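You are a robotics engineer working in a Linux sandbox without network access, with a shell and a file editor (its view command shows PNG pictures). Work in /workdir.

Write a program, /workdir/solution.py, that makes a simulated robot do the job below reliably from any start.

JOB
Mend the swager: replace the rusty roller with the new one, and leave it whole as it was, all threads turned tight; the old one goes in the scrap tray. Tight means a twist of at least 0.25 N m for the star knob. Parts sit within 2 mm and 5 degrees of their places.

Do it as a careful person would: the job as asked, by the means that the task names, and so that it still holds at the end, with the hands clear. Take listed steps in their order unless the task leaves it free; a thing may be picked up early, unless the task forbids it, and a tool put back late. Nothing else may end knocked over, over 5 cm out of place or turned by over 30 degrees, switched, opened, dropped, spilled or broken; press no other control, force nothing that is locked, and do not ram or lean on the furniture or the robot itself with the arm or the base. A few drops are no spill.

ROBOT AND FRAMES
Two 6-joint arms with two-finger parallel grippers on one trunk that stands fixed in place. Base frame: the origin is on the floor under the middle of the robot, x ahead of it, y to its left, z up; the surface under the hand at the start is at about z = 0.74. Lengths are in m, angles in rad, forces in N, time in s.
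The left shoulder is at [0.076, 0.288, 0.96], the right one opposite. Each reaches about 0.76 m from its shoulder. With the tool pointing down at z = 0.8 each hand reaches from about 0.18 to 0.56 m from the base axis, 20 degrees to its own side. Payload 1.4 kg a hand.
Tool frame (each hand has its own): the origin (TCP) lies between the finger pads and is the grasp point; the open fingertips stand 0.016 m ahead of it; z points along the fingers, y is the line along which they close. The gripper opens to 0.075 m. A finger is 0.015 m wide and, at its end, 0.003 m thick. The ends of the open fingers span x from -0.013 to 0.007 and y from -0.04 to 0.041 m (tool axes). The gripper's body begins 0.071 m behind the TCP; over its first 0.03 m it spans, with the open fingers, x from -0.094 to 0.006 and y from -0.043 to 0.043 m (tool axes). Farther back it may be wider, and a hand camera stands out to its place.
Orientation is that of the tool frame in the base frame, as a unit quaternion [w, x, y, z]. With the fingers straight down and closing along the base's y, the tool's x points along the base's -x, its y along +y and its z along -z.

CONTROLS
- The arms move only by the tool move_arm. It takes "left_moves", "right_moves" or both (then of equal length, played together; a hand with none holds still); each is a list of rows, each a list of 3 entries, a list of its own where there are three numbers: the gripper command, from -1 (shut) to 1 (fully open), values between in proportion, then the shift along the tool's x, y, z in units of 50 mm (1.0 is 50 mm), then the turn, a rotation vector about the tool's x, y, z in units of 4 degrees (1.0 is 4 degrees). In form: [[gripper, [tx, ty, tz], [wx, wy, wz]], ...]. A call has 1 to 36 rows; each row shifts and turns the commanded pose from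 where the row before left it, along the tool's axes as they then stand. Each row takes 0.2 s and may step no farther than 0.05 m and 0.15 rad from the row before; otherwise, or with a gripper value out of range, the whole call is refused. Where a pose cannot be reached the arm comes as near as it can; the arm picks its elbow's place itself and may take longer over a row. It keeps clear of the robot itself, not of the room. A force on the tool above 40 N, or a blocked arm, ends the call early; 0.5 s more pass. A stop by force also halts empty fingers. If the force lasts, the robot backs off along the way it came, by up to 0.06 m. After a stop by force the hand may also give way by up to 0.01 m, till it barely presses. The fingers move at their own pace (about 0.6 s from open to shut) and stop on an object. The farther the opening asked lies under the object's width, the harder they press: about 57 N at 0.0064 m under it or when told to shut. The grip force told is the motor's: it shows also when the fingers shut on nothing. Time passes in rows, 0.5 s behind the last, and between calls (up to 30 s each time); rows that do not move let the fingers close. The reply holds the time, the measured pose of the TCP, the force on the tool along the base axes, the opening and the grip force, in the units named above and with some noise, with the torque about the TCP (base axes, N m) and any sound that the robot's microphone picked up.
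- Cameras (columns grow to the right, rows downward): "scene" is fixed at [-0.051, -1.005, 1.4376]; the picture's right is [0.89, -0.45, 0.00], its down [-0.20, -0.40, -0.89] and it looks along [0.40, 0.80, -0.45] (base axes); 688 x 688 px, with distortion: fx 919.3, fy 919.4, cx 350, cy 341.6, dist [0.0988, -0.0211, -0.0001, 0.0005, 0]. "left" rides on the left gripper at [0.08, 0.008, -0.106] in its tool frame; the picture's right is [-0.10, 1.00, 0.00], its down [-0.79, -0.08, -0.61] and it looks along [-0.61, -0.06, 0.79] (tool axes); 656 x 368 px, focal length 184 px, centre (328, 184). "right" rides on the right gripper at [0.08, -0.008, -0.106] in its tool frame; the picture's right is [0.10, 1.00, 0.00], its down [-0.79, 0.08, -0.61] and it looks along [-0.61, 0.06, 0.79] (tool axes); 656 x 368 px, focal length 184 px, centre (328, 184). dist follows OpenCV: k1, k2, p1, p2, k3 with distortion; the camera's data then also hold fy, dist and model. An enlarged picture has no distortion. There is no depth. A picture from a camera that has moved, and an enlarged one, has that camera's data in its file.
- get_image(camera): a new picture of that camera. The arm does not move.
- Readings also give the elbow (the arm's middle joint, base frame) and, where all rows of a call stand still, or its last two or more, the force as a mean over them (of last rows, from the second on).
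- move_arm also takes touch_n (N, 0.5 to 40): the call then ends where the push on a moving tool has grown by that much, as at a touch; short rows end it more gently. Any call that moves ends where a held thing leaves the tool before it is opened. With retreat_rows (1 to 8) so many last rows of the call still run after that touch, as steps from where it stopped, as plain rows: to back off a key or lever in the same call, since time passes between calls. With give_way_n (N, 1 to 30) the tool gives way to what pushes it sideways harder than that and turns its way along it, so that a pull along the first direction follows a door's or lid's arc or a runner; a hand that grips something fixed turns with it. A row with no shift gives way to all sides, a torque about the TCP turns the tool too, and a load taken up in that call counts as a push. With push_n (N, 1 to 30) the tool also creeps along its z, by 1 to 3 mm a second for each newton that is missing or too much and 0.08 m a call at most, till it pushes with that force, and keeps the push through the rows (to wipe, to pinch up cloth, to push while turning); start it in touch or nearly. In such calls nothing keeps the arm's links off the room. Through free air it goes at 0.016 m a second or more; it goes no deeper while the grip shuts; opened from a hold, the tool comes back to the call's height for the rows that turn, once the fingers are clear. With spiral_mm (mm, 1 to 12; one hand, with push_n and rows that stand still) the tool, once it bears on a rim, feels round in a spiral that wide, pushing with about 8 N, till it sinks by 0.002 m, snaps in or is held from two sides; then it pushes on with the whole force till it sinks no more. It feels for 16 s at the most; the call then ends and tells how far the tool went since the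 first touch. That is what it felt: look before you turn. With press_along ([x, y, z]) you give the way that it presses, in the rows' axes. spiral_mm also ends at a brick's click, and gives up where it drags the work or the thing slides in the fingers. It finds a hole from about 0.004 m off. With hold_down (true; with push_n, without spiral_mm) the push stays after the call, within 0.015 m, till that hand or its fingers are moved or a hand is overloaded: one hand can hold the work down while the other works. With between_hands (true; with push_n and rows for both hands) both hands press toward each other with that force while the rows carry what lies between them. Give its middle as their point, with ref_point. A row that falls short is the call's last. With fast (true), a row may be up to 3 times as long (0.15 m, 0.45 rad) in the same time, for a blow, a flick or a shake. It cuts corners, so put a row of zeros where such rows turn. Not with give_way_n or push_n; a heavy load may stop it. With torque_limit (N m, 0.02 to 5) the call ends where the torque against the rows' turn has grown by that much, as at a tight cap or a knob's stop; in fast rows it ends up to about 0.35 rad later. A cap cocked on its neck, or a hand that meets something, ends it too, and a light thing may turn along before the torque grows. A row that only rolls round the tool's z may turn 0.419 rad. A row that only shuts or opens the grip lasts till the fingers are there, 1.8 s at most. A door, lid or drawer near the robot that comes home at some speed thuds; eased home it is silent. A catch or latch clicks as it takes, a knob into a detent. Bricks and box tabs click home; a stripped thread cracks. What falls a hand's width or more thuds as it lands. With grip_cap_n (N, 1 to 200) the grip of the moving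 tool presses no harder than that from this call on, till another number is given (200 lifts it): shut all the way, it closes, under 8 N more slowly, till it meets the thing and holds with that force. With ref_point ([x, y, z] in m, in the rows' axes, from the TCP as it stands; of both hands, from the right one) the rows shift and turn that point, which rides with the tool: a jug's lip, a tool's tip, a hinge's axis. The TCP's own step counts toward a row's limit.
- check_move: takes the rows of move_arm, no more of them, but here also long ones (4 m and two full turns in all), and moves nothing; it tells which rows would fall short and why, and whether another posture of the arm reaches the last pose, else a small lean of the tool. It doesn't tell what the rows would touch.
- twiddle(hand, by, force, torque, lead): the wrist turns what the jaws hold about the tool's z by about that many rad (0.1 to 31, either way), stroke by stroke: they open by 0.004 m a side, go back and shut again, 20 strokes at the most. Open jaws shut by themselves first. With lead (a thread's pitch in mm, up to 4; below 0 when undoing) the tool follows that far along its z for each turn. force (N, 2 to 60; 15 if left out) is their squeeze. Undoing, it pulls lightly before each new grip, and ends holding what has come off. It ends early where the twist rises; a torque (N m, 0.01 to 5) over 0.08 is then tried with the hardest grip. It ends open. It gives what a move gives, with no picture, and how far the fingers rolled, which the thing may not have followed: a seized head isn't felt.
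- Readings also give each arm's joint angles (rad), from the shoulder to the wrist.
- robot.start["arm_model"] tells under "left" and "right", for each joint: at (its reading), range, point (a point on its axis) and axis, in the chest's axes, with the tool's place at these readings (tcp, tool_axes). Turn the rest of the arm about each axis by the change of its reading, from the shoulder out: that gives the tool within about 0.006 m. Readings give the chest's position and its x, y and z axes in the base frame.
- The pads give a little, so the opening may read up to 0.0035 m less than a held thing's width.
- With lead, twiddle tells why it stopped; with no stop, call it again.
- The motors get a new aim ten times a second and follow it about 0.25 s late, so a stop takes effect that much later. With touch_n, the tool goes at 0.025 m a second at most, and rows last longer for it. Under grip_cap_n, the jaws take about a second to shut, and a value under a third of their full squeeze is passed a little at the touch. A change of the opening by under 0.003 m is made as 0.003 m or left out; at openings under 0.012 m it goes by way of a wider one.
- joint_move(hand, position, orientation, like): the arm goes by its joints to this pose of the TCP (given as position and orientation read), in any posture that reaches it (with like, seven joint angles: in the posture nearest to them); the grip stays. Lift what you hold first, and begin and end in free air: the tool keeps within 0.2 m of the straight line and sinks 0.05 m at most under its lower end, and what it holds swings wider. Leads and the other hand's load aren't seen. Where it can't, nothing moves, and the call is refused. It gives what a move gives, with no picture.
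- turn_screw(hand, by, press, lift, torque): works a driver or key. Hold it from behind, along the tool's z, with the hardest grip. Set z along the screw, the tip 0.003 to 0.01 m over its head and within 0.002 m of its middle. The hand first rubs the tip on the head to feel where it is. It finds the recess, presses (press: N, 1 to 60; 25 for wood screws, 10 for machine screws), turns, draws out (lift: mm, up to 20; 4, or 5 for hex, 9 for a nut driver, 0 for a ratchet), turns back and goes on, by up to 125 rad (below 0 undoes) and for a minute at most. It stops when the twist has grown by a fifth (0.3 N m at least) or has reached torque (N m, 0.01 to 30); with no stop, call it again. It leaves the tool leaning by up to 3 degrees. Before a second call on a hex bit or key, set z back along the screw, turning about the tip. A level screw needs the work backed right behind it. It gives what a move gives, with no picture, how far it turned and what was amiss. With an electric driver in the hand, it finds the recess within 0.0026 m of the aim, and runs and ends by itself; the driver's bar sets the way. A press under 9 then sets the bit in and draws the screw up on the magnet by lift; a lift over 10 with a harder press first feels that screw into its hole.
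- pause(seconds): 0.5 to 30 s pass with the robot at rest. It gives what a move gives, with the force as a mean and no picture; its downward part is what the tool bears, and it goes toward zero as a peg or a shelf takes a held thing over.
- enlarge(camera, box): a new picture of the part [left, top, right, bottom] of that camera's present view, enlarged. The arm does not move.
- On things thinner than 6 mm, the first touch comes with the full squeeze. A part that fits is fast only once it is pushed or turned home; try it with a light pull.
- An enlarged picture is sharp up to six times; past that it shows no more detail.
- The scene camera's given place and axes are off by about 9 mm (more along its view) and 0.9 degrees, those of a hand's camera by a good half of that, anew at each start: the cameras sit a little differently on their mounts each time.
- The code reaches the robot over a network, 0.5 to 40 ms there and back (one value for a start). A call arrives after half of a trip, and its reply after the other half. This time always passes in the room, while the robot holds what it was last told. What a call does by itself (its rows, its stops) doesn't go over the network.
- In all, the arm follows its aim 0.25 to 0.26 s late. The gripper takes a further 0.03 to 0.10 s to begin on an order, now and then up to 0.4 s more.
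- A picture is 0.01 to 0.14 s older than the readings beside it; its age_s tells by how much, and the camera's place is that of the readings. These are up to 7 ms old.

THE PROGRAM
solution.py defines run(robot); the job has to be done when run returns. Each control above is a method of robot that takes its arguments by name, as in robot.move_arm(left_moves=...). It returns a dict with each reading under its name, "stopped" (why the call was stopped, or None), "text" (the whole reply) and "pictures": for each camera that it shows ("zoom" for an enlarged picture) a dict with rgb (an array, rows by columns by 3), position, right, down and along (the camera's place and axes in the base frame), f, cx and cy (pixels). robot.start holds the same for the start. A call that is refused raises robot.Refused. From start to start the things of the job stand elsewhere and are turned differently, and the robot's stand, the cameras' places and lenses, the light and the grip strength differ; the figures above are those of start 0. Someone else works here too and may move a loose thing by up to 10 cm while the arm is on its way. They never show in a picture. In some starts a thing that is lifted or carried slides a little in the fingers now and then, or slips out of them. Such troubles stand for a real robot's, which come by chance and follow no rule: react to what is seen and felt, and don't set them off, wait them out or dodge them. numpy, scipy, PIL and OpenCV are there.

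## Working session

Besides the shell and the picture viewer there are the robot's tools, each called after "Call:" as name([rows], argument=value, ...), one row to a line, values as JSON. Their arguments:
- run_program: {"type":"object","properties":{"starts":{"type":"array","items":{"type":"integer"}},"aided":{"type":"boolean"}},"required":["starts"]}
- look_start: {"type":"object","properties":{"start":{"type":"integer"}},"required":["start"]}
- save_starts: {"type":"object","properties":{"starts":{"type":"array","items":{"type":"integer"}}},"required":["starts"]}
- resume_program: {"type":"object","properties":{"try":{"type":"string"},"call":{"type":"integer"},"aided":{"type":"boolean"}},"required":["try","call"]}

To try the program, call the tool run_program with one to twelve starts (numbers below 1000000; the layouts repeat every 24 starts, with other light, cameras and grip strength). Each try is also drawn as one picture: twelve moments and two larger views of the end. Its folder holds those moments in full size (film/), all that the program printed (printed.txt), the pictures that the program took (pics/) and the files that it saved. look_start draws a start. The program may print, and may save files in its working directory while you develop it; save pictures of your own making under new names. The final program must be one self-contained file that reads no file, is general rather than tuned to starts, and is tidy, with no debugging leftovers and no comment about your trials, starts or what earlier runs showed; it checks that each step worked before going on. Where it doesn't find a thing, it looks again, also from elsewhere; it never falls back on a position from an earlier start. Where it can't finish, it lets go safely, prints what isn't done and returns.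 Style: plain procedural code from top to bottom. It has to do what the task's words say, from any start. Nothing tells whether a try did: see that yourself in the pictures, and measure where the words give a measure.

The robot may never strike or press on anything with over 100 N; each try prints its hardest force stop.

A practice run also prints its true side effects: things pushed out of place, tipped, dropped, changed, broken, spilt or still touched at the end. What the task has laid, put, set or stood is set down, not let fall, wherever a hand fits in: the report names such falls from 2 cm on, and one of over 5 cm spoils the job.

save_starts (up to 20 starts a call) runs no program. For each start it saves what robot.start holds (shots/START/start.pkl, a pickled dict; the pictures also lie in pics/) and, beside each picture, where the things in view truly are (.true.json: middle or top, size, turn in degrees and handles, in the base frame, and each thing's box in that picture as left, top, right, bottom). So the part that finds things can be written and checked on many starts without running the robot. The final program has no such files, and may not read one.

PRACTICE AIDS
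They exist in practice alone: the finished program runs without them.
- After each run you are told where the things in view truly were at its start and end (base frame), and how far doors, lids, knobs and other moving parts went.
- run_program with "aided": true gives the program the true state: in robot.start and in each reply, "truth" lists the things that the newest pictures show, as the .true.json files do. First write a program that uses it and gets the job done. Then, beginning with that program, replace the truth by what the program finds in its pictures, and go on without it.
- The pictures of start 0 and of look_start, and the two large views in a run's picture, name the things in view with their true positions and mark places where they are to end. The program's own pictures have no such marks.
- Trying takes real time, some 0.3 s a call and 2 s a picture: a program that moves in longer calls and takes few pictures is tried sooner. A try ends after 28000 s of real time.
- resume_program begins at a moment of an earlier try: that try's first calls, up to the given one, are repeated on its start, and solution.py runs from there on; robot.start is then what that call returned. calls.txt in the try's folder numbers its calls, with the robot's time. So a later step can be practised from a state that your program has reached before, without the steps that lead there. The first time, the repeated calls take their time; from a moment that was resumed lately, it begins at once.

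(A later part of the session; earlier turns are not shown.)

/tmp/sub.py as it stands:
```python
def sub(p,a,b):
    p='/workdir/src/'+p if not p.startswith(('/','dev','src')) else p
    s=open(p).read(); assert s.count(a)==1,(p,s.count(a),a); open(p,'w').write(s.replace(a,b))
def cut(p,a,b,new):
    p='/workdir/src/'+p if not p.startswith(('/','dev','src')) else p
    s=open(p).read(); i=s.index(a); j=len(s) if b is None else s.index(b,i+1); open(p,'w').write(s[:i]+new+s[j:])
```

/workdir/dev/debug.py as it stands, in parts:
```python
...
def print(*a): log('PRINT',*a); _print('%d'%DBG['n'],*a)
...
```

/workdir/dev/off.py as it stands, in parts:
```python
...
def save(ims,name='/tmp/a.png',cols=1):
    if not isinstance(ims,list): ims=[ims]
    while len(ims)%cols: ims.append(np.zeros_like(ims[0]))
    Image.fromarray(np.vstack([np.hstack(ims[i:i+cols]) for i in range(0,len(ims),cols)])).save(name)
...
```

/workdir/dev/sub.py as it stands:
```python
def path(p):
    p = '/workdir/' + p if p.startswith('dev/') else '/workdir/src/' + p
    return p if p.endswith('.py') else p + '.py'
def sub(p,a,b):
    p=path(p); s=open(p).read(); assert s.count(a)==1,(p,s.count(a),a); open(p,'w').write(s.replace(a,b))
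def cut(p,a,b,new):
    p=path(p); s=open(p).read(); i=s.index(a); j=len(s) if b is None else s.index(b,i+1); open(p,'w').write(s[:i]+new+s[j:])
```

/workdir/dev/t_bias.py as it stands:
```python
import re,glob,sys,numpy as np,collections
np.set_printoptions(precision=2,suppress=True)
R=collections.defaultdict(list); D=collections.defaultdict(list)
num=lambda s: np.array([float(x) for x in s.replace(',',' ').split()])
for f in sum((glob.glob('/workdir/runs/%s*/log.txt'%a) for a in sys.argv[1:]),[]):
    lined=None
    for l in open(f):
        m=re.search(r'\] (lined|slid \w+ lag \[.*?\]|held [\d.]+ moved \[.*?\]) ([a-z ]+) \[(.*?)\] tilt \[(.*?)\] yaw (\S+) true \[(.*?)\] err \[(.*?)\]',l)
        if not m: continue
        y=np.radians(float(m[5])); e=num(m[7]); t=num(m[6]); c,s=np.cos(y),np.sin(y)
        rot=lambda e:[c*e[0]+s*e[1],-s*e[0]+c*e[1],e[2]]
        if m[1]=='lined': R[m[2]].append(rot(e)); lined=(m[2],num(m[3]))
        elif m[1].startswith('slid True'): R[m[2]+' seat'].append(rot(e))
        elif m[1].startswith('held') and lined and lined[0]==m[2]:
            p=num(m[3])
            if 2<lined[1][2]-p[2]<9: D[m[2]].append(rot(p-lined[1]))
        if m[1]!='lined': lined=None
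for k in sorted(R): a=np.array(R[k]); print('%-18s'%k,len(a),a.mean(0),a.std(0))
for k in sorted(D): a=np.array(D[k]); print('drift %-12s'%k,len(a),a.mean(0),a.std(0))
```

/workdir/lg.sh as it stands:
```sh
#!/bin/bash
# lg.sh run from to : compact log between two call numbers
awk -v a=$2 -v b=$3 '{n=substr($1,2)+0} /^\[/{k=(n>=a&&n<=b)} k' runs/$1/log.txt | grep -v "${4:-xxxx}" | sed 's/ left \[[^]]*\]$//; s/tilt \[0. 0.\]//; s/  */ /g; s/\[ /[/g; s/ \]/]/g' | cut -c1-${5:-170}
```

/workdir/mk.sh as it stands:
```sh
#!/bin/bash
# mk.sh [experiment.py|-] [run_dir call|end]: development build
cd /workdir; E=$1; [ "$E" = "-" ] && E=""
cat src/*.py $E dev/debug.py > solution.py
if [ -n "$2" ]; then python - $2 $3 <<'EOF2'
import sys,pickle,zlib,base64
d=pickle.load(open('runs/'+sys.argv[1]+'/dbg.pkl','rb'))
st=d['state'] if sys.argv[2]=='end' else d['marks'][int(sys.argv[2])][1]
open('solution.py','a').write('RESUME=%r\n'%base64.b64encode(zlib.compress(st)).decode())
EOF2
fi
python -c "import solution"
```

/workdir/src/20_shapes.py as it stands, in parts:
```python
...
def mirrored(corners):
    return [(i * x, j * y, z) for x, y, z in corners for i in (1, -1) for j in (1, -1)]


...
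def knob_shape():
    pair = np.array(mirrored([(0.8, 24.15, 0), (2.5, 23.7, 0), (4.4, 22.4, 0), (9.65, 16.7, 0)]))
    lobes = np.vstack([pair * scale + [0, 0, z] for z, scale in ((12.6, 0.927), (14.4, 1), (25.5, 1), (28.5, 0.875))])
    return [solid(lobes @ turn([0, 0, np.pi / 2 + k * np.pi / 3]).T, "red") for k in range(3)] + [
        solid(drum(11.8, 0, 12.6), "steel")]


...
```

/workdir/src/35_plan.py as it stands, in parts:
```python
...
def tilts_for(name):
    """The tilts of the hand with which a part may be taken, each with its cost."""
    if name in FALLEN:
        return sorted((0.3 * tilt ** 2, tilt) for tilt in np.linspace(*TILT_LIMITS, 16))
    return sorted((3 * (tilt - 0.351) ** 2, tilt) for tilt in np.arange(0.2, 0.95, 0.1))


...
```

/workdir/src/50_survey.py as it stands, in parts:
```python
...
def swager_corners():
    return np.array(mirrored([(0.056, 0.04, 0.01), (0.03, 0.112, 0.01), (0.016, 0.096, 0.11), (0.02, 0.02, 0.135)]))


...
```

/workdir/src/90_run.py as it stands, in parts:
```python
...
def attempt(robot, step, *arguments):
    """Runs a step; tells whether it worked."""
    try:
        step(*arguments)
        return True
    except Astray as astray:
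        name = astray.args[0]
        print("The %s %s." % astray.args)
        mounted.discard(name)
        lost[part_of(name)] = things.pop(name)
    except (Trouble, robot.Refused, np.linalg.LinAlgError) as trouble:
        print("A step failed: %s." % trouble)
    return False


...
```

Call:
run_program(starts=[41,43,29,44,38,24,33,47], aided=true)

```text
start 41: the program ran to its end; ended at 906 s after 567 calls; force stops 0; side effects: none; picture: runs/028_start41/film.png
truly, at the start (base frame, m): new roller middle [0.51, 0.162, 0.752], turned 77.0 degrees; black roller middle [0.48, -0.128, 0.792], turned -90.0 degrees; beading disc middle [0.48, -0.05, 0.801], turned -90.0 degrees; ring spacer middle [0.48, -0.05, 0.83], turned -90.0 degrees; bronze collar middle [0.48, 0.028, 0.82], turned -90.0 degrees; bronze collar middle [0.48, -0.128, 0.82], turned -90.0 degrees; bridge bar middle [0.48, -0.05, 0.843], turned -90.0 degrees; star knob middle [0.48, -0.05, 0.862], turned -90.0 degrees; rusty roller middle [0.48, 0.028, 0.792], turned -90.0 degrees; scrap tray top [0.372, -0.254, 0.744], turned -53.0 degrees; scrap tray middle [0.372, -0.254, 0.752], turned -53.0 degrees
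truly, at the end (base frame, m): new roller middle [0.48, 0.028, 0.792], turned 63.0 degrees; black roller middle [0.48, -0.128, 0.792], turned -90.0 degrees; beading disc middle [0.48, -0.05, 0.801], turned -91.0 degrees; ring spacer middle [0.48, -0.05, 0.83], turned -90.0 degrees; bronze collar middle [0.48, 0.028, 0.82], turned -90.0 degrees; bronze collar middle [0.48, -0.128, 0.82], turned -90.0 degrees; bridge bar middle [0.48, -0.05, 0.843], turned -90.0 degrees; star knob middle [0.48, -0.05, 0.862], turned 143.0 degrees; rusty roller middle [0.377, -0.254, 0.756], turned -68.0 degrees; scrap tray top [0.372, -0.254, 0.744], turned -53.0 degrees; scrap tray middle [0.372, -0.254, 0.752], turned -53.0 degrees
567 The swager is mended.

start 43: the program ran to its end; ended at 844 s after 546 calls; force stops 0; side effects: none; picture: runs/028_start43/film.png
truly, at the start (base frame, m): new roller middle [0.284, 0.216, 0.752], turned 89.0 degrees; black roller middle [0.43, 0.022, 0.792], turned -90.0 degrees; beading disc middle [0.43, 0.1, 0.801], turned -90.0 degrees; ring spacer middle [0.43, 0.1, 0.83], turned -90.0 degrees; bronze collar middle [0.43, 0.178, 0.82], turned -90.0 degrees; bronze collar middle [0.43, 0.022, 0.82], turned -90.0 degrees; bridge bar middle [0.43, 0.1, 0.843], turned -90.0 degrees; star knob middle [0.43, 0.1, 0.862], turned -90.0 degrees; rusty roller middle [0.43, 0.178, 0.792], turned -90.0 degrees; scrap tray top [0.48, -0.135, 0.744], turned -63.0 degrees; scrap tray middle [0.48, -0.135, 0.752], turned -63.0 degrees; leaflet middle [0.684, 0.234, 0.873], turned -80.0 degrees
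truly, at the end (base frame, m): new roller middle [0.43, 0.178, 0.792], turned 145.0 degrees; black roller middle [0.43, 0.022, 0.792], turned -90.0 degrees; beading disc middle [0.43, 0.1, 0.801], turned -90.0 degrees; ring spacer middle [0.43, 0.1, 0.83], turned -90.0 degrees; bronze collar middle [0.43, 0.178, 0.82], turned -89.0 degrees; bronze collar middle [0.43, 0.022, 0.82], turned -90.0 degrees; bridge bar middle [0.43, 0.099, 0.843], turned -90.0 degrees; star knob middle [0.43, 0.1, 0.862], turned 145.0 degrees; rusty roller middle [0.485, -0.137, 0.756], turned -111.0 degrees; scrap tray top [0.48, -0.135, 0.744], turned -63.0 degrees; scrap tray middle [0.48, -0.135, 0.752], turned -63.0 degrees
365 The bar slipped out of the fingers.
546 The swager is mended.

start 29: the program ran to its end; ended at 917 s after 632 calls; force stops 0; side effects: none; picture: runs/028_start29/film.png
truly, at the start (base frame, m): new roller middle [0.552, 0.168, 0.752], turned -11.0 degrees; black roller middle [0.48, -0.078, 0.792], turned -90.0 degrees; beading disc middle [0.48, 0.0, 0.801], turned -90.0 degrees; ring spacer middle [0.48, 0.0, 0.83], turned -90.0 degrees; bronze collar middle [0.48, 0.078, 0.82], turned -90.0 degrees; bronze collar middle [0.48, -0.078, 0.82], turned -90.0 degrees; bridge bar middle [0.48, 0.0, 0.843], turned -90.0 degrees; star knob middle [0.48, 0.0, 0.862], turned -90.0 degrees; rusty roller middle [0.48, 0.078, 0.792], turned -90.0 degrees; scrap tray top [0.368, -0.271, 0.744], turned -102.0 degrees; scrap tray middle [0.368, -0.271, 0.752], turned -102.0 degrees
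truly, at the end (base frame, m): new roller middle [0.48, 0.078, 0.792], turned -21.0 degrees; black roller middle [0.48, -0.078, 0.792], turned -90.0 degrees; beading disc middle [0.48, 0.0, 0.801], turned -90.0 degrees; ring spacer middle [0.48, 0.0, 0.83], turned -91.0 degrees; bronze collar middle [0.48, 0.078, 0.82], turned -54.0 degrees; bronze collar middle [0.48, -0.078, 0.82], turned -90.0 degrees; bridge bar middle [0.48, 0.0, 0.843], turned -90.0 degrees; star knob middle [0.48, 0.0, 0.862], turned 18.0 degrees; rusty roller middle [0.371, -0.272, 0.756], turned -141.0 degrees; scrap tray top [0.368, -0.271, 0.744], turned -102.0 degrees; scrap tray middle [0.368, -0.271, 0.752], turned -102.0 degrees
152 The bar slipped out of the fingers.
245 The rusty roller slipped out of the fingers.
379 The collar slipped out of the fingers.
458 The knob slipped out of the fingers.
632 The swager is mended.

start 44: the program ran to its end; ended at 916 s after 605 calls; force stops 0; side effects: none; picture: runs/028_start44/film.png
truly, at the start (base frame, m): new roller middle [0.516, 0.222, 0.752], turned -158.0 degrees; black roller middle [0.48, -0.078, 0.792], turned -90.0 degrees; beading disc middle [0.48, 0.0, 0.801], turned -90.0 degrees; ring spacer middle [0.48, 0.0, 0.83], turned -90.0 degrees; bronze collar middle [0.48, 0.078, 0.82], turned -90.0 degrees; bronze collar middle [0.48, -0.078, 0.82], turned -90.0 degrees; bridge bar middle [0.48, 0.0, 0.843], turned -90.0 degrees; star knob middle [0.48, 0.0, 0.862], turned -90.0 degrees; rusty roller middle [0.48, 0.078, 0.792], turned -90.0 degrees; scrap tray top [0.386, -0.219, 0.744], turned -67.0 degrees; scrap tray middle [0.386, -0.219, 0.752], turned -67.0 degrees; leaflet middle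 [0.715, 0.013, 0.873], turned -100.0 degrees
truly, at the end (base frame, m): new roller middle [0.48, 0.078, 0.792], turned -176.0 degrees; black roller middle [0.48, -0.078, 0.792], turned -90.0 degrees; beading disc middle [0.48, 0.0, 0.801], turned 151.0 degrees; ring spacer middle [0.48, 0.0, 0.83], turned -91.0 degrees; bronze collar middle [0.48, 0.078, 0.82], turned -69.0 degrees; bronze collar middle [0.48, -0.078, 0.82], turned -90.0 degrees; bridge bar middle [0.481, -0.001, 0.843], turned -90.0 degrees; star knob middle [0.48, 0.0, 0.862], turned -101.0 degrees; rusty roller middle [0.39, -0.223, 0.756], turned -109.0 degrees; scrap tray top [0.386, -0.219, 0.744], turned -67.0 degrees; scrap tray middle [0.386, -0.219, 0.752], turned -67.0 degrees
395 The collar slipped out of the fingers.
605 The swager is mended.

start 38: the program ran to its end; ended at 855 s after 538 calls; force stops 0; side effects: none; picture: runs/028_start38/film.png
truly, at the start (base frame, m): new roller middle [0.327, 0.105, 0.752], turned 123.0 degrees; black roller middle [0.43, -0.178, 0.792], turned -90.0 degrees; beading disc middle [0.43, -0.1, 0.801], turned -90.0 degrees; ring spacer middle [0.43, -0.1, 0.83], turned -90.0 degrees; bronze collar middle [0.43, -0.022, 0.82], turned -90.0 degrees; bronze collar middle [0.43, -0.178, 0.82], turned -90.0 degrees; bridge bar middle [0.43, -0.1, 0.843], turned -90.0 degrees; star knob middle [0.43, -0.1, 0.862], turned -90.0 degrees; rusty roller middle [0.43, -0.022, 0.792], turned -90.0 degrees; scrap tray top [0.503, -0.379, 0.744], turned -78.0 degrees; scrap tray middle [0.503, -0.379, 0.752], turned -78.0 degrees
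truly, at the end (base frame, m): new roller middle [0.43, -0.022, 0.792], turned 114.0 degrees; black roller middle [0.43, -0.178, 0.792], turned -90.0 degrees; beading disc middle [0.43, -0.1, 0.801], turned -140.0 degrees; ring spacer middle [0.43, -0.1, 0.83], turned -90.0 degrees; bronze collar middle [0.43, -0.022, 0.82], turned -90.0 degrees; bronze collar middle [0.43, -0.178, 0.82], turned -90.0 degrees; bridge bar middle [0.43, -0.101, 0.843], turned -90.0 degrees; star knob middle [0.43, -0.1, 0.862], turned 24.0 degrees; rusty roller middle [0.506, -0.376, 0.756], turned -138.0 degrees; scrap tray top [0.503, -0.379, 0.744], turned -78.0 degrees; scrap tray middle [0.503, -0.379, 0.752], turned -78.0 degrees; purple tea tin middle [0.29, 0.75, 0.773], turned -90.0 degrees
538 The swager is mended.

start 24: the program ran to its end; ended at 892 s after 584 calls; force stops 0; side effects: none; picture: runs/028_start24/film.png
truly, at the start (base frame, m): new roller middle [0.529, 0.267, 0.752], turned 114.0 degrees; black roller middle [0.48, -0.078, 0.792], turned -90.0 degrees; beading disc middle [0.48, 0.0, 0.801], turned -90.0 degrees; ring spacer middle [0.48, 0.0, 0.83], turned -90.0 degrees; bronze collar middle [0.48, 0.078, 0.82], turned -90.0 degrees; bronze collar middle [0.48, -0.078, 0.82], turned -90.0 degrees; bridge bar middle [0.48, 0.0, 0.843], turned -90.0 degrees; star knob middle [0.48, 0.0, 0.862], turned -90.0 degrees; rusty roller middle [0.48, 0.078, 0.792], turned -90.0 degrees; scrap tray top [0.413, -0.27, 0.744], turned -108.0 degrees; scrap tray middle [0.413, -0.27, 0.752], turned -108.0 degrees
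truly, at the end (base frame, m): 
246 The new roller slipped out of the fingers.
584 The swager is mended.

start 33: the program ran to its end; ended at 864 s after 553 calls; force stops 0; side effects: none; picture: runs/028_start33/film.png
truly, at the start (base frame, m): new roller middle [0.518, 0.06, 0.752], turned 59.0 degrees; black roller middle [0.43, -0.078, 0.792], turned -90.0 degrees; beading disc middle [0.43, 0.0, 0.801], turned -90.0 degrees; ring spacer middle [0.43, 0.0, 0.83], turned -90.0 degrees; bronze collar middle [0.43, 0.078, 0.82], turned -90.0 degrees; bronze collar middle [0.43, -0.078, 0.82], turned -90.0 degrees; bridge bar middle [0.43, 0.0, 0.843], turned -90.0 degrees; star knob middle [0.43, 0.0, 0.862], turned -90.0 degrees; rusty roller middle [0.43, 0.078, 0.792], turned -90.0 degrees; scrap tray top [0.46, -0.26, 0.744], turned -106.0 degrees; scrap tray middle [0.46, -0.26, 0.752], turned -106.0 degrees
truly, at the end (base frame, m): new roller middle [0.43, 0.078, 0.792], turned 11.0 degrees; black roller middle [0.43, -0.078, 0.792], turned -90.0 degrees; beading disc middle [0.43, 0.0, 0.801], turned -90.0 degrees; ring spacer middle [0.43, 0.0, 0.83], turned -90.0 degrees; bronze collar middle [0.43, 0.078, 0.82], turned -91.0 degrees; bronze collar middle [0.43, -0.078, 0.82], turned -90.0 degrees; bridge bar middle [0.43, -0.001, 0.843], turned -90.0 degrees; star knob middle [0.43, 0.0, 0.862], turned 22.0 degrees; rusty roller middle [0.463, -0.261, 0.756], turned -105.0 degrees; scrap tray top [0.46, -0.26, 0.744], turned -106.0 degrees; scrap tray middle [0.46, -0.26, 0.752], turned -106.0 degrees
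553 The swager is mended.

start 47: the program ran to its end; ended at 838 s after 548 calls; force stops 0; side effects: none; picture: runs/028_start47/film.png
truly, at the start (base frame, m): new roller middle [0.386, -0.032, 0.752], turned -86.0 degrees; black roller middle [0.48, -0.078, 0.792], turned -90.0 degrees; beading disc middle [0.48, 0.0, 0.801], turned -90.0 degrees; ring spacer middle [0.48, 0.0, 0.83], turned -90.0 degrees; bronze collar middle [0.48, 0.078, 0.82], turned -90.0 degrees; bronze collar middle [0.48, -0.078, 0.82], turned -90.0 degrees; bridge bar middle [0.48, 0.0, 0.843], turned -90.0 degrees; star knob middle [0.48, 0.0, 0.862], turned -90.0 degrees; rusty roller middle [0.48, 0.078, 0.792], turned -90.0 degrees; scrap tray top [0.432, -0.242, 0.744], turned -106.0 degrees; scrap tray middle [0.432, -0.242, 0.752], turned -106.0 degrees
truly, at the end (base frame, m): new roller middle [0.48, 0.078, 0.792], turned -100.0 degrees; black roller middle [0.48, -0.078, 0.792], turned -90.0 degrees; beading disc middle [0.48, 0.0, 0.801], turned -143.0 degrees; ring spacer middle [0.48, 0.0, 0.83], turned -91.0 degrees; bronze collar middle [0.48, 0.078, 0.82], turned -62.0 degrees; bronze collar middle [0.48, -0.078, 0.82], turned -90.0 degrees; bridge bar middle [0.481, 0.0, 0.843], turned -90.0 degrees; star knob middle [0.48, 0.0, 0.862], turned 142.0 degrees; rusty roller middle [0.44, -0.241, 0.756], turned -91.0 degrees; scrap tray top [0.432, -0.242, 0.744], turned -106.0 degrees; scrap tray middle [0.432, -0.242, 0.752], turned -106.0 degrees
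548 The swager is mended.
```

```bash
cd /workdir && python sm.py 028 | cut -c1-220; cd dev; python t_bias.py 028
```

```text
028_start24 19 steps ['disc:1', 'spacer:1'] uns 0 rev 1 min s/h/l 0.80 0.70 1.00 T [0.3, 0.41, 0.46, 0.51, 0.57] Tmin -0.09 ['The new roller slipped out of the fingers.'] []
028_start29 27 steps ['bar:1', 'knob:1'] uns 0 rev 0 min s/h/l 0.57 0.63 1.00 T [0.41, 0.39, 0.49, 0.49, 0.56] Tmin -0.07 ['The bar slipped out of the fingers.', 'The rusty roller slipped out of the fingers.', 'The colla
028_start33 17 steps ['disc:3F', 'spacer:1'] uns 0 rev 0 min s/h/l 0.62 0.79 1.00 T [0.33, 0.41, 0.47, 0.49, 0.69] Tmin -0.06 [] []
028_start38 17 steps ['spacer:1', 'collar:1', 'bar:1'] uns 0 rev 1 min s/h/l 0.81 0.77 1.00 T [0.36, 0.4, 0.46, 0.54, 0.62] Tmin -0.07 [] []
028_start41 17 steps ['disc:1', 'spacer:1', 'collar:2'] uns 0 rev 0 min s/h/l 0.59 0.58 1.00 T [0.27, 0.26, 0.39, 0.42, 0.59] Tmin -0.09 [] []
028_start43 19 steps ['spacer:1'] uns 0 rev 1 min s/h/l 0.82 0.72 1.00 T [0.28, 0.34, 0.42, 0.48, 0.57] Tmin -0.07 ['The bar slipped out of the fingers.'] []
028_start44 19 steps ['new:3F', 'spacer:1', 'bar:1', 'knob:3'] uns 0 rev 1 min s/h/l 0.80 0.63 1.00 T [0.34, 0.4, 0.48, 0.5, 0.66] Tmin -0.08 ['The collar slipped out of the fingers.'] []
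028_start47 17 steps ['spacer:1'] uns 0 rev 1 min s/h/l 0.80 0.65 1.00 T [0.32, 0.31, 0.46, 0.52, 0.55] Tmin -0.07 [] []
bar                8 [57.25  3.75 16.04] [151.43  10.69  41.86]
bar seat           8 [57.11  3.72 11.96] [151.64  10.77  32.44]
collar             8 [-0.29  0.08 -0.06] [0.24 0.27 0.45]
collar seat        8 [ 0.2  -0.05 -0.5 ] [0.12 0.15 0.24]
disc               18 [-0.23  0.22  0.41] [0.29 0.43 0.42]
disc seat          8 [ 0.27  0.15 -0.11] [0.13 0.16 0.17]
knob               8 [61.96 -7.92 16.56] [162.01  21.23  42.84]
knob seat          8 [61.92 -8.04 14.64] [162.34  21.15  38.73]
new roller         9 [-0.69  0.29  0.3 ] [0.34 0.22 0.31]
new roller seat    8 [-0.08  0.34  0.4 ] [0.18 0.1  0.22]
spacer             16 [-0.    0.23 -0.04] [0.37 0.32 0.3 ]
spacer seat        8 [0.21 0.18 0.15] [0.42 0.18 0.22]
```

View /workdir/runs/028_start24/film.png

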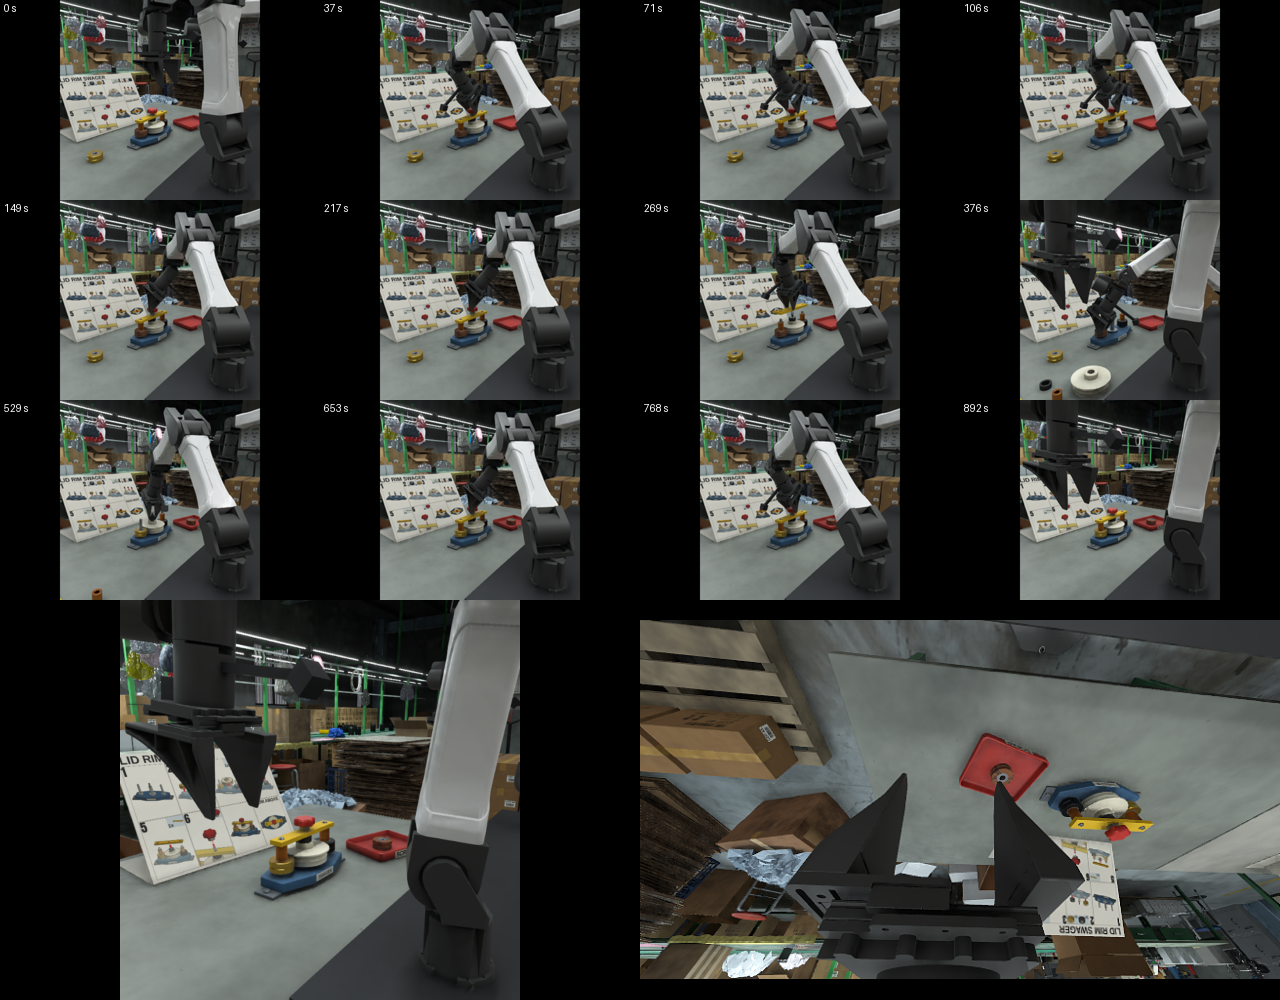

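```bash
cd /workdir && ./lg.sh 028_start24 385 600 'went\|carried\|let go\|lifted\|sight\|swing' 150 | head -50; echo; ./lg.sh 028_start44 268 330 'went\|carried\|let go\|lifted' 150 | head -60
```

```text
[395 559s] lined collar [-0.4 78.1 133.8] tilt [-0.1 -0.1] yaw -30 true [0, 78, 134, -60, 0] err [-0.4 0.1 -0.2]
[404 568s] slid True lag [-0. -0.6 3.7] collar [0.2 78. 80.3] tilt [-0.1 -0.] yaw -30 true [0, 78, 81, -60, 0] err [0.2 -0. -0.7]
[404 568s] release tip [0.1 78.1 78.9] yaw -30.1 tilt 17.2 w 23.1 F [-0.2 0.9 1.6] T [-0.02 0.06 -0.02]
[407 572s] == deliver bar
[410 576s] look_at 0.99 1.00 bar [-33.8 460.7 5.7] yaw -6 true [-32, 458, 5, -6, 0] err [-1.8 2.7 0.7]
[414 580s] approached left tip [-47.7 462.3 5.6] yaw -5.9 tilt 28.8 w 48.0 F [1.2 0.3 -0.4] T [-0.01 0. 0.01]
[417 582s] held 0.99 moved [0.2 0.3 -0.2] bar [-36. 459.3 27.5] tilt [-0.5 -0.1] yaw -6 true [-32, 458, 5, -6, 0] err [-4. 1.3 22.5]
[418 587s] == line up bar
[419 587s] held 0.98 moved [-0.1 0.1 0.] bar [-0.3 -0.1 147.7] tilt [-0.1 0.8] yaw -90 true [-32, 458, 5, -6, 0] err [31.7 -458.1 142.7]
[425 591s] lined bar [-0. 0.1 131.8] tilt [-0. -0.2] yaw -90 true [-32, 458, 5, -6, 0] err [32. -457.9 126.8]
[431 597s] slid True lag [-0.1 -0.2 5.2] bar [0.2 -0.3 102.8] tilt [0.1 0.1] yaw -90 true [-32, 458, 5, -6, 0] err [32.2 -458.3 97.8]
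[431 597s] release tip [0.2 13.9 102.1] yaw -89.8 tilt 28.7 w 31.2 F [0.2 -0.3 -0.4] T [0.04 0.02 -0.01]
[434 600s] == deliver knob
[437 607s] look_at 0.99 0.99 knob [-193.8 462.9 14.5] yaw 95 true [-190, 457, 14, 65, 0] err [-3.8 5.9 0.5]
[440 610s] approached left tip [-194.1 463.5 13.7] yaw 94.9 tilt 28.7 w 57.3 F [-0.2 0.2 0.2] T [0.02 -0.04 0.03]
[443 613s] held 0.96 moved [-1.6 1. -0.3] knob [-195.9 460.7 38.4] tilt [0. 1.4] yaw 95 true [-190, 457, 14, 65, 0] err [-5.9 3.7 24.4]
[444 619s] == line up knob
[445 619s] held 0.82 moved [-0.3 0.1 0.2] knob [2.6 0.2 157.] tilt [0. 0.8] yaw -60 true [-190, 457, 14, 65, 0] err [192.6 -456.8 143.]
[459 629s] lined knob [-0.2 0.1 143.9] tilt [-0. -0.1] yaw -60 true [-190, 457, 14, 65, 0] err [189.8 -456.9 129.9]
[466 635s] slid True lag [0.3 -0.6 5.7] knob [0.3 -0.6 131.1] tilt [0.6 0.1] yaw -60 true [-190, 457, 14, 65, 0] err [190.3 -457.6 117.1]
[466 635s] release tip [1.4 -2.3 129.2] yaw -60.2 tilt 29.4 w 40.8 F [0.7 -1.6 1.1] T [0.3 0.14 0.04]
[469 638s] == tighten 
[472 640s] look_at 0.79 0.83 knob [0.4 -1.1 130.7] yaw -60 true [-190, 457, 14, 65, 0] err [190.4 -458.1 116.7]
[475 643s] approached left tip [-0.3 -0.8 129.9] yaw -59.4 tilt 39.9 w 57.0 F [0.1 -0.3 0.2] T [0. 0.01 0.02]
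[567 872s] ! stopped in row 23 (left hand): the torque grew by the amount asked; the commanded pose is []
[575 883s] pull_tight True drag 0.01 T [0.22 -0.13 0.57]
[575 883s] release tip [1.8 -3.9 119.1] yaw -67.5 tilt 39.7 w 40.8 F [-2.2 -1.5 0.2] T [0.22 -0.13 0.57]
[580 886s] look_at 0.73 0.78 knob [0. -1.8 121.2] yaw -67 true [-190, 457, 14, 65, 0] err [190. -458.8 107.2]
[580 886s] == check_tray 
[583 891s] look_at 0.77 0.78 tray [-65.9 -269.7 10.9] yaw 72 true [-67, -270, 12, -108, 0] err [1.1 0.3 -1.1]
[584 891s] look_at 0.99 1.00 rusty roller [-61.9 -269.5 18.3] yaw 13 true [-61, -269, 16, -92, 0] err [-0.9 -0.5 2.3]
[584 891s] PRINT The swager is mended.
[584 891s] real time 932 cpu 22

[268 423s] stirred 0.1 lag [6.2 -2.9 16.] [2.1 76.8 44.]
[269 423s] sight left 0.91/217 innov [0.4 0.3 0.1 -0.1 -0.1 0.] rest [0. 0.1 -0.1]
[270 430s] stirred 0.2 lag [8.4 -3.3 16.8] [2.5 77.5 44.]
[271 430s] sight left 0.88/216 innov [0. -0.3 -0.1 0. -0. -0.1] rest [0.1 -0.1 -0.1]
[271 430s] slid False lag [8.4 -3.3 16.8] new roller [2.2 77.4 56.1] tilt [0.8 0.1] yaw -30 true [0, 78, 52, -176, 0] err [2.2 -0.6 4.1]
[272 433s] == line up new roller
[273 433s] held 0.90 moved [-2.7 -3.7 0.7] new roller [-0.2 79.4 137.] tilt [0.2 0.1] yaw -30 true [-1, 78, 136, -176, 0] err [0.8 1.4 1.]
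[274 433s] sight left 0.91/241 innov [-1.4 -0.5 -1.3 0.1 -0.1 -0.] rest [-0.4 -0.2 -0.2]
[279 437s] sight left 0.90/244 innov [0.2 0.6 0.6 -0.1 -0.2 0.1] rest [-0.4 0.2 0.]
[284 441s] sight left 0.91/242 innov [-0.2 0.3 -0.3 0. -0.2 0.1] rest [-0.4 -0. -0.1]
[289 445s] sight left 0.90/244 innov [-0.7 -0.1 -0.3 0.2 -0.2 0.1] rest [-0.4 -0.2 0.1]
[289 445s] lined new roller [-2.2 78.8 130.] tilt [-0.1 -0.1] yaw -30 true [-2, 78, 130, -176, 0] err [-0.2 0.8 0.]
[301 457s] sight left 0.89/219 innov [0.3 -0.5 0.3 0. 0. -0.1] rest [0.1 -0.1 -0.1]
[301 457s] slid True lag [2.3 0. 7.5] new roller [0.3 78.4 52.2] tilt [0.2 0.2] yaw -30 true [0, 78, 52, -176, 0] err [0.3 0.4 0.2]
[301 457s] release tip [2.9 77. 51.] yaw -30.1 tilt 23.7 w 50.8 F [-1.3 -0.1 -0.5] T [-0.02 -0.01 0.02]
[304 460s] == deliver disc
[307 465s] look_at 0.97 0.97 disc [-159.6 301.8 21.3] yaw -59 true [-156, 299, 21, -119, 0] err [-3.6 2.8 0.3]
[313 471s] approached left tip [-161.1 302.5 33.3] yaw 60.5 tilt 28.6 w 55.9 F [-1.2 0.6 0.4] T [0.02 0.01 -0.05]
[316 474s] held 0.91 moved [-0.7 0.4 0.3] disc [-161.9 302. 47.2] tilt [-0.4 0.4] yaw 61 true [-159, 300, 47, -119, 0] err [-2.9 2. 0.2]
[317 478s] == line up disc
[318 478s] held 0.64 moved [-0. -0.1 0.1] disc [3.5 1.9 167.] tilt [0.8 0.4] yaw -29 true [4, 2, 166, 151, 1] err [-0.5 -0.1 1.]
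[319 478s] sight left 0.84/266 innov [-0.2 0.5 -0.5 -0.1 -0.2 0.] rest [-0.4 0.2 -0.1]
[321 479s] sight left 0.86/251 innov [-0.6 0.4 0.2 0. -0.2 -0.1] rest [-0.4 0.1 -0.]
[321 479s] lined disc [-0.2 0.5 153.8] tilt [-0.2 0.2] yaw -30 true [0, 0, 154, 151, 0] err [-0.2 0.5 -0.2]
[321 479s] == line up disc
[322 479s] held 0.67 moved [-0.1 -0. 0.2] disc [-0.2 0.5 153.8] tilt [-0.4 0.2] yaw -30 true [0, 0, 154, 151, 0] err [-0.2 0.5 -0.2]
[323 479s] sight left 0.85/252 innov [-0.4 0.1 -0. -0. -0.1 -0.1] rest [-0.4 0.1 -0.1]
[328 484s] sight left 0.90/247 innov [-0.7 -1.3 -0.3 -0. 0. -0.2] rest [-0.1 -0.2 -0.1]
```

```bash
cd /workdir && awk 'length>115{print FILENAME": "FNR": "length}' src/*.py; cat src/*.py > /tmp/s.py; python -m pyflakes /tmp/s.py 2>&1 | head; python - <<'EOF'
import re
s=open('/tmp/s.py').read()
for n in re.findall(r'^def (\w+)',s,re.M)+re.findall(r'^([A-Z_]+) =',s,re.M):
    if len(re.findall(r'\b'+n+r'\b',s))<2: print('unused',n)
EOF
ls start0/pics; python - <<'EOF'
from PIL import Image
im=Image.open('/workdir/runs/028_start24/pics/000_scene.png'); print(im.size)
im.crop((0,220,330,490)).resize((1320,1080),Image.LANCZOS).save('/tmp/a.png')
EOF
```

```text
src/20_shapes.py: 65: 118
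src/50_survey.py: 83: 116
python3.13: No module named pyflakes
unused run
000_left.json
000_left.png
000_right.json
000_right.png
000_scene.json
000_scene.png
(688, 688)
```

View /tmp/a.png

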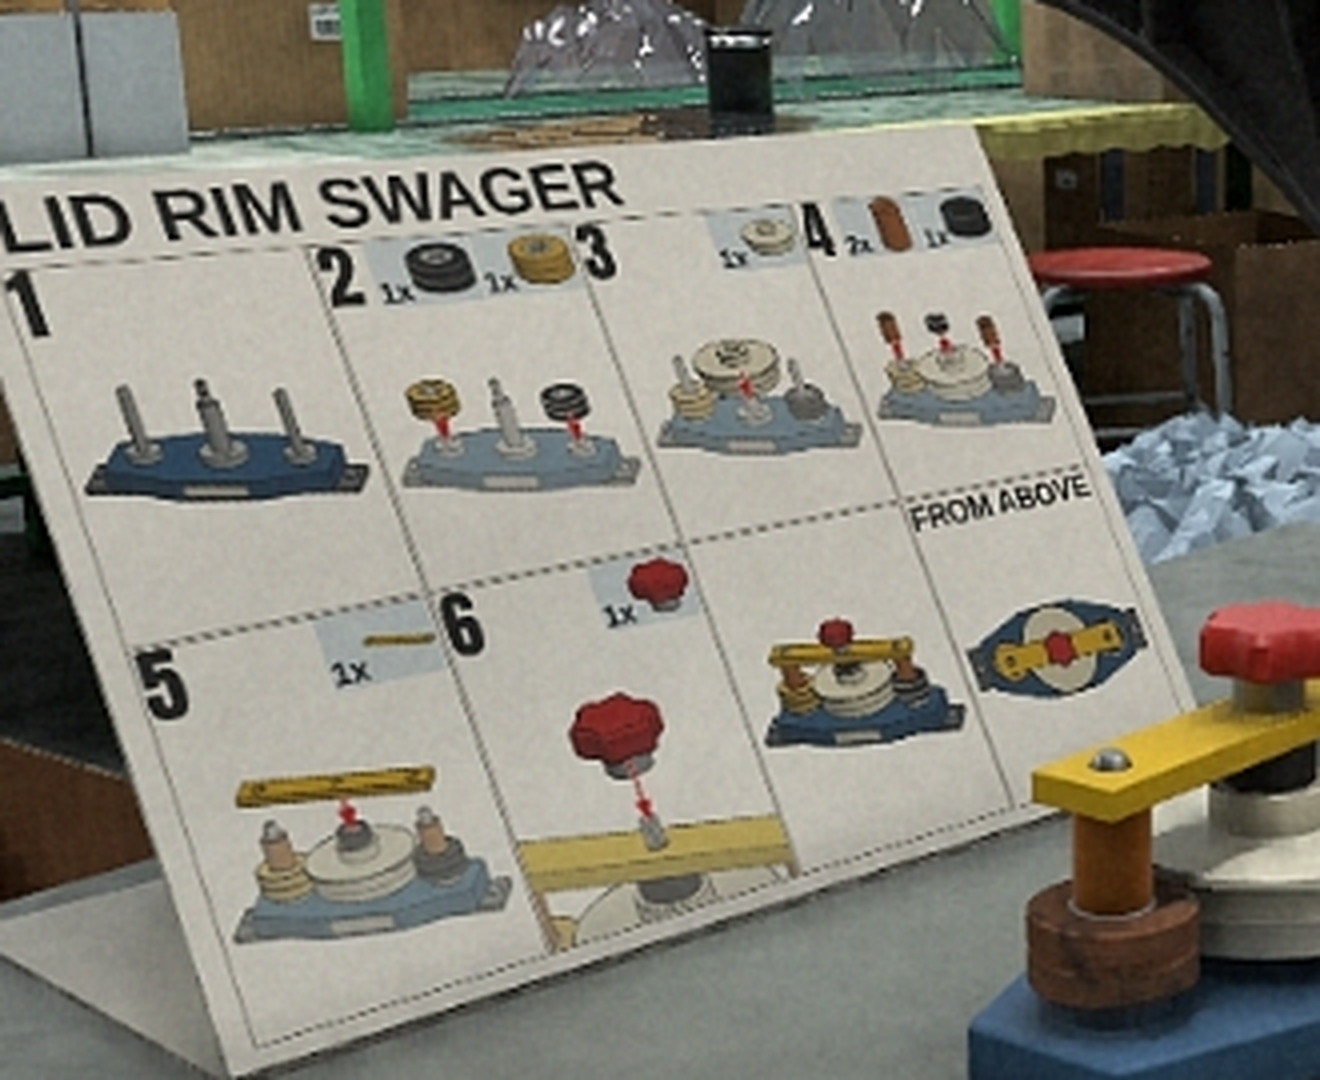

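```bash
cd /workdir/dev && cat > q.py <<'EOF'
from sub import *
sub('20_shapes','''    lobes = np.vstack([pair * scale + [0, 0, z] for z, scale in ((12.6, 0.927), (14.4, 1), (25.5, 1), (28.5, 0.875))])
''','''    layers = ((12.6, 0.927), (14.4, 1), (25.5, 1), (28.5, 0.875))
    lobes = np.vstack([pair * scale + [0, 0, z] for z, scale in layers])
''')
sub('50_survey','''    return np.array(mirrored([(0.056, 0.04, 0.01), (0.03, 0.112, 0.01), (0.016, 0.096, 0.11), (0.02, 0.02, 0.135)]))''',
'''    return np.array(mirrored([(56, 40, 10), (30, 112, 10), (16, 96, 110), (20, 20, 135)])) / 1000''')
sub('90_run','except (Trouble, robot.Refused, np.linalg.LinAlgError) as trouble:','except (Trouble, robot.Refused, ValueError, IndexError, cv2.error) as trouble:')
sub('35_plan','''    return sorted((3 * (tilt - 0.351) ** 2, tilt) for''','''    return sorted((3 * (tilt - 0.35) ** 2, tilt) for''')
EOF
python q.py; cd ..; ./mk.sh - && echo ok
```

```text
ok
```

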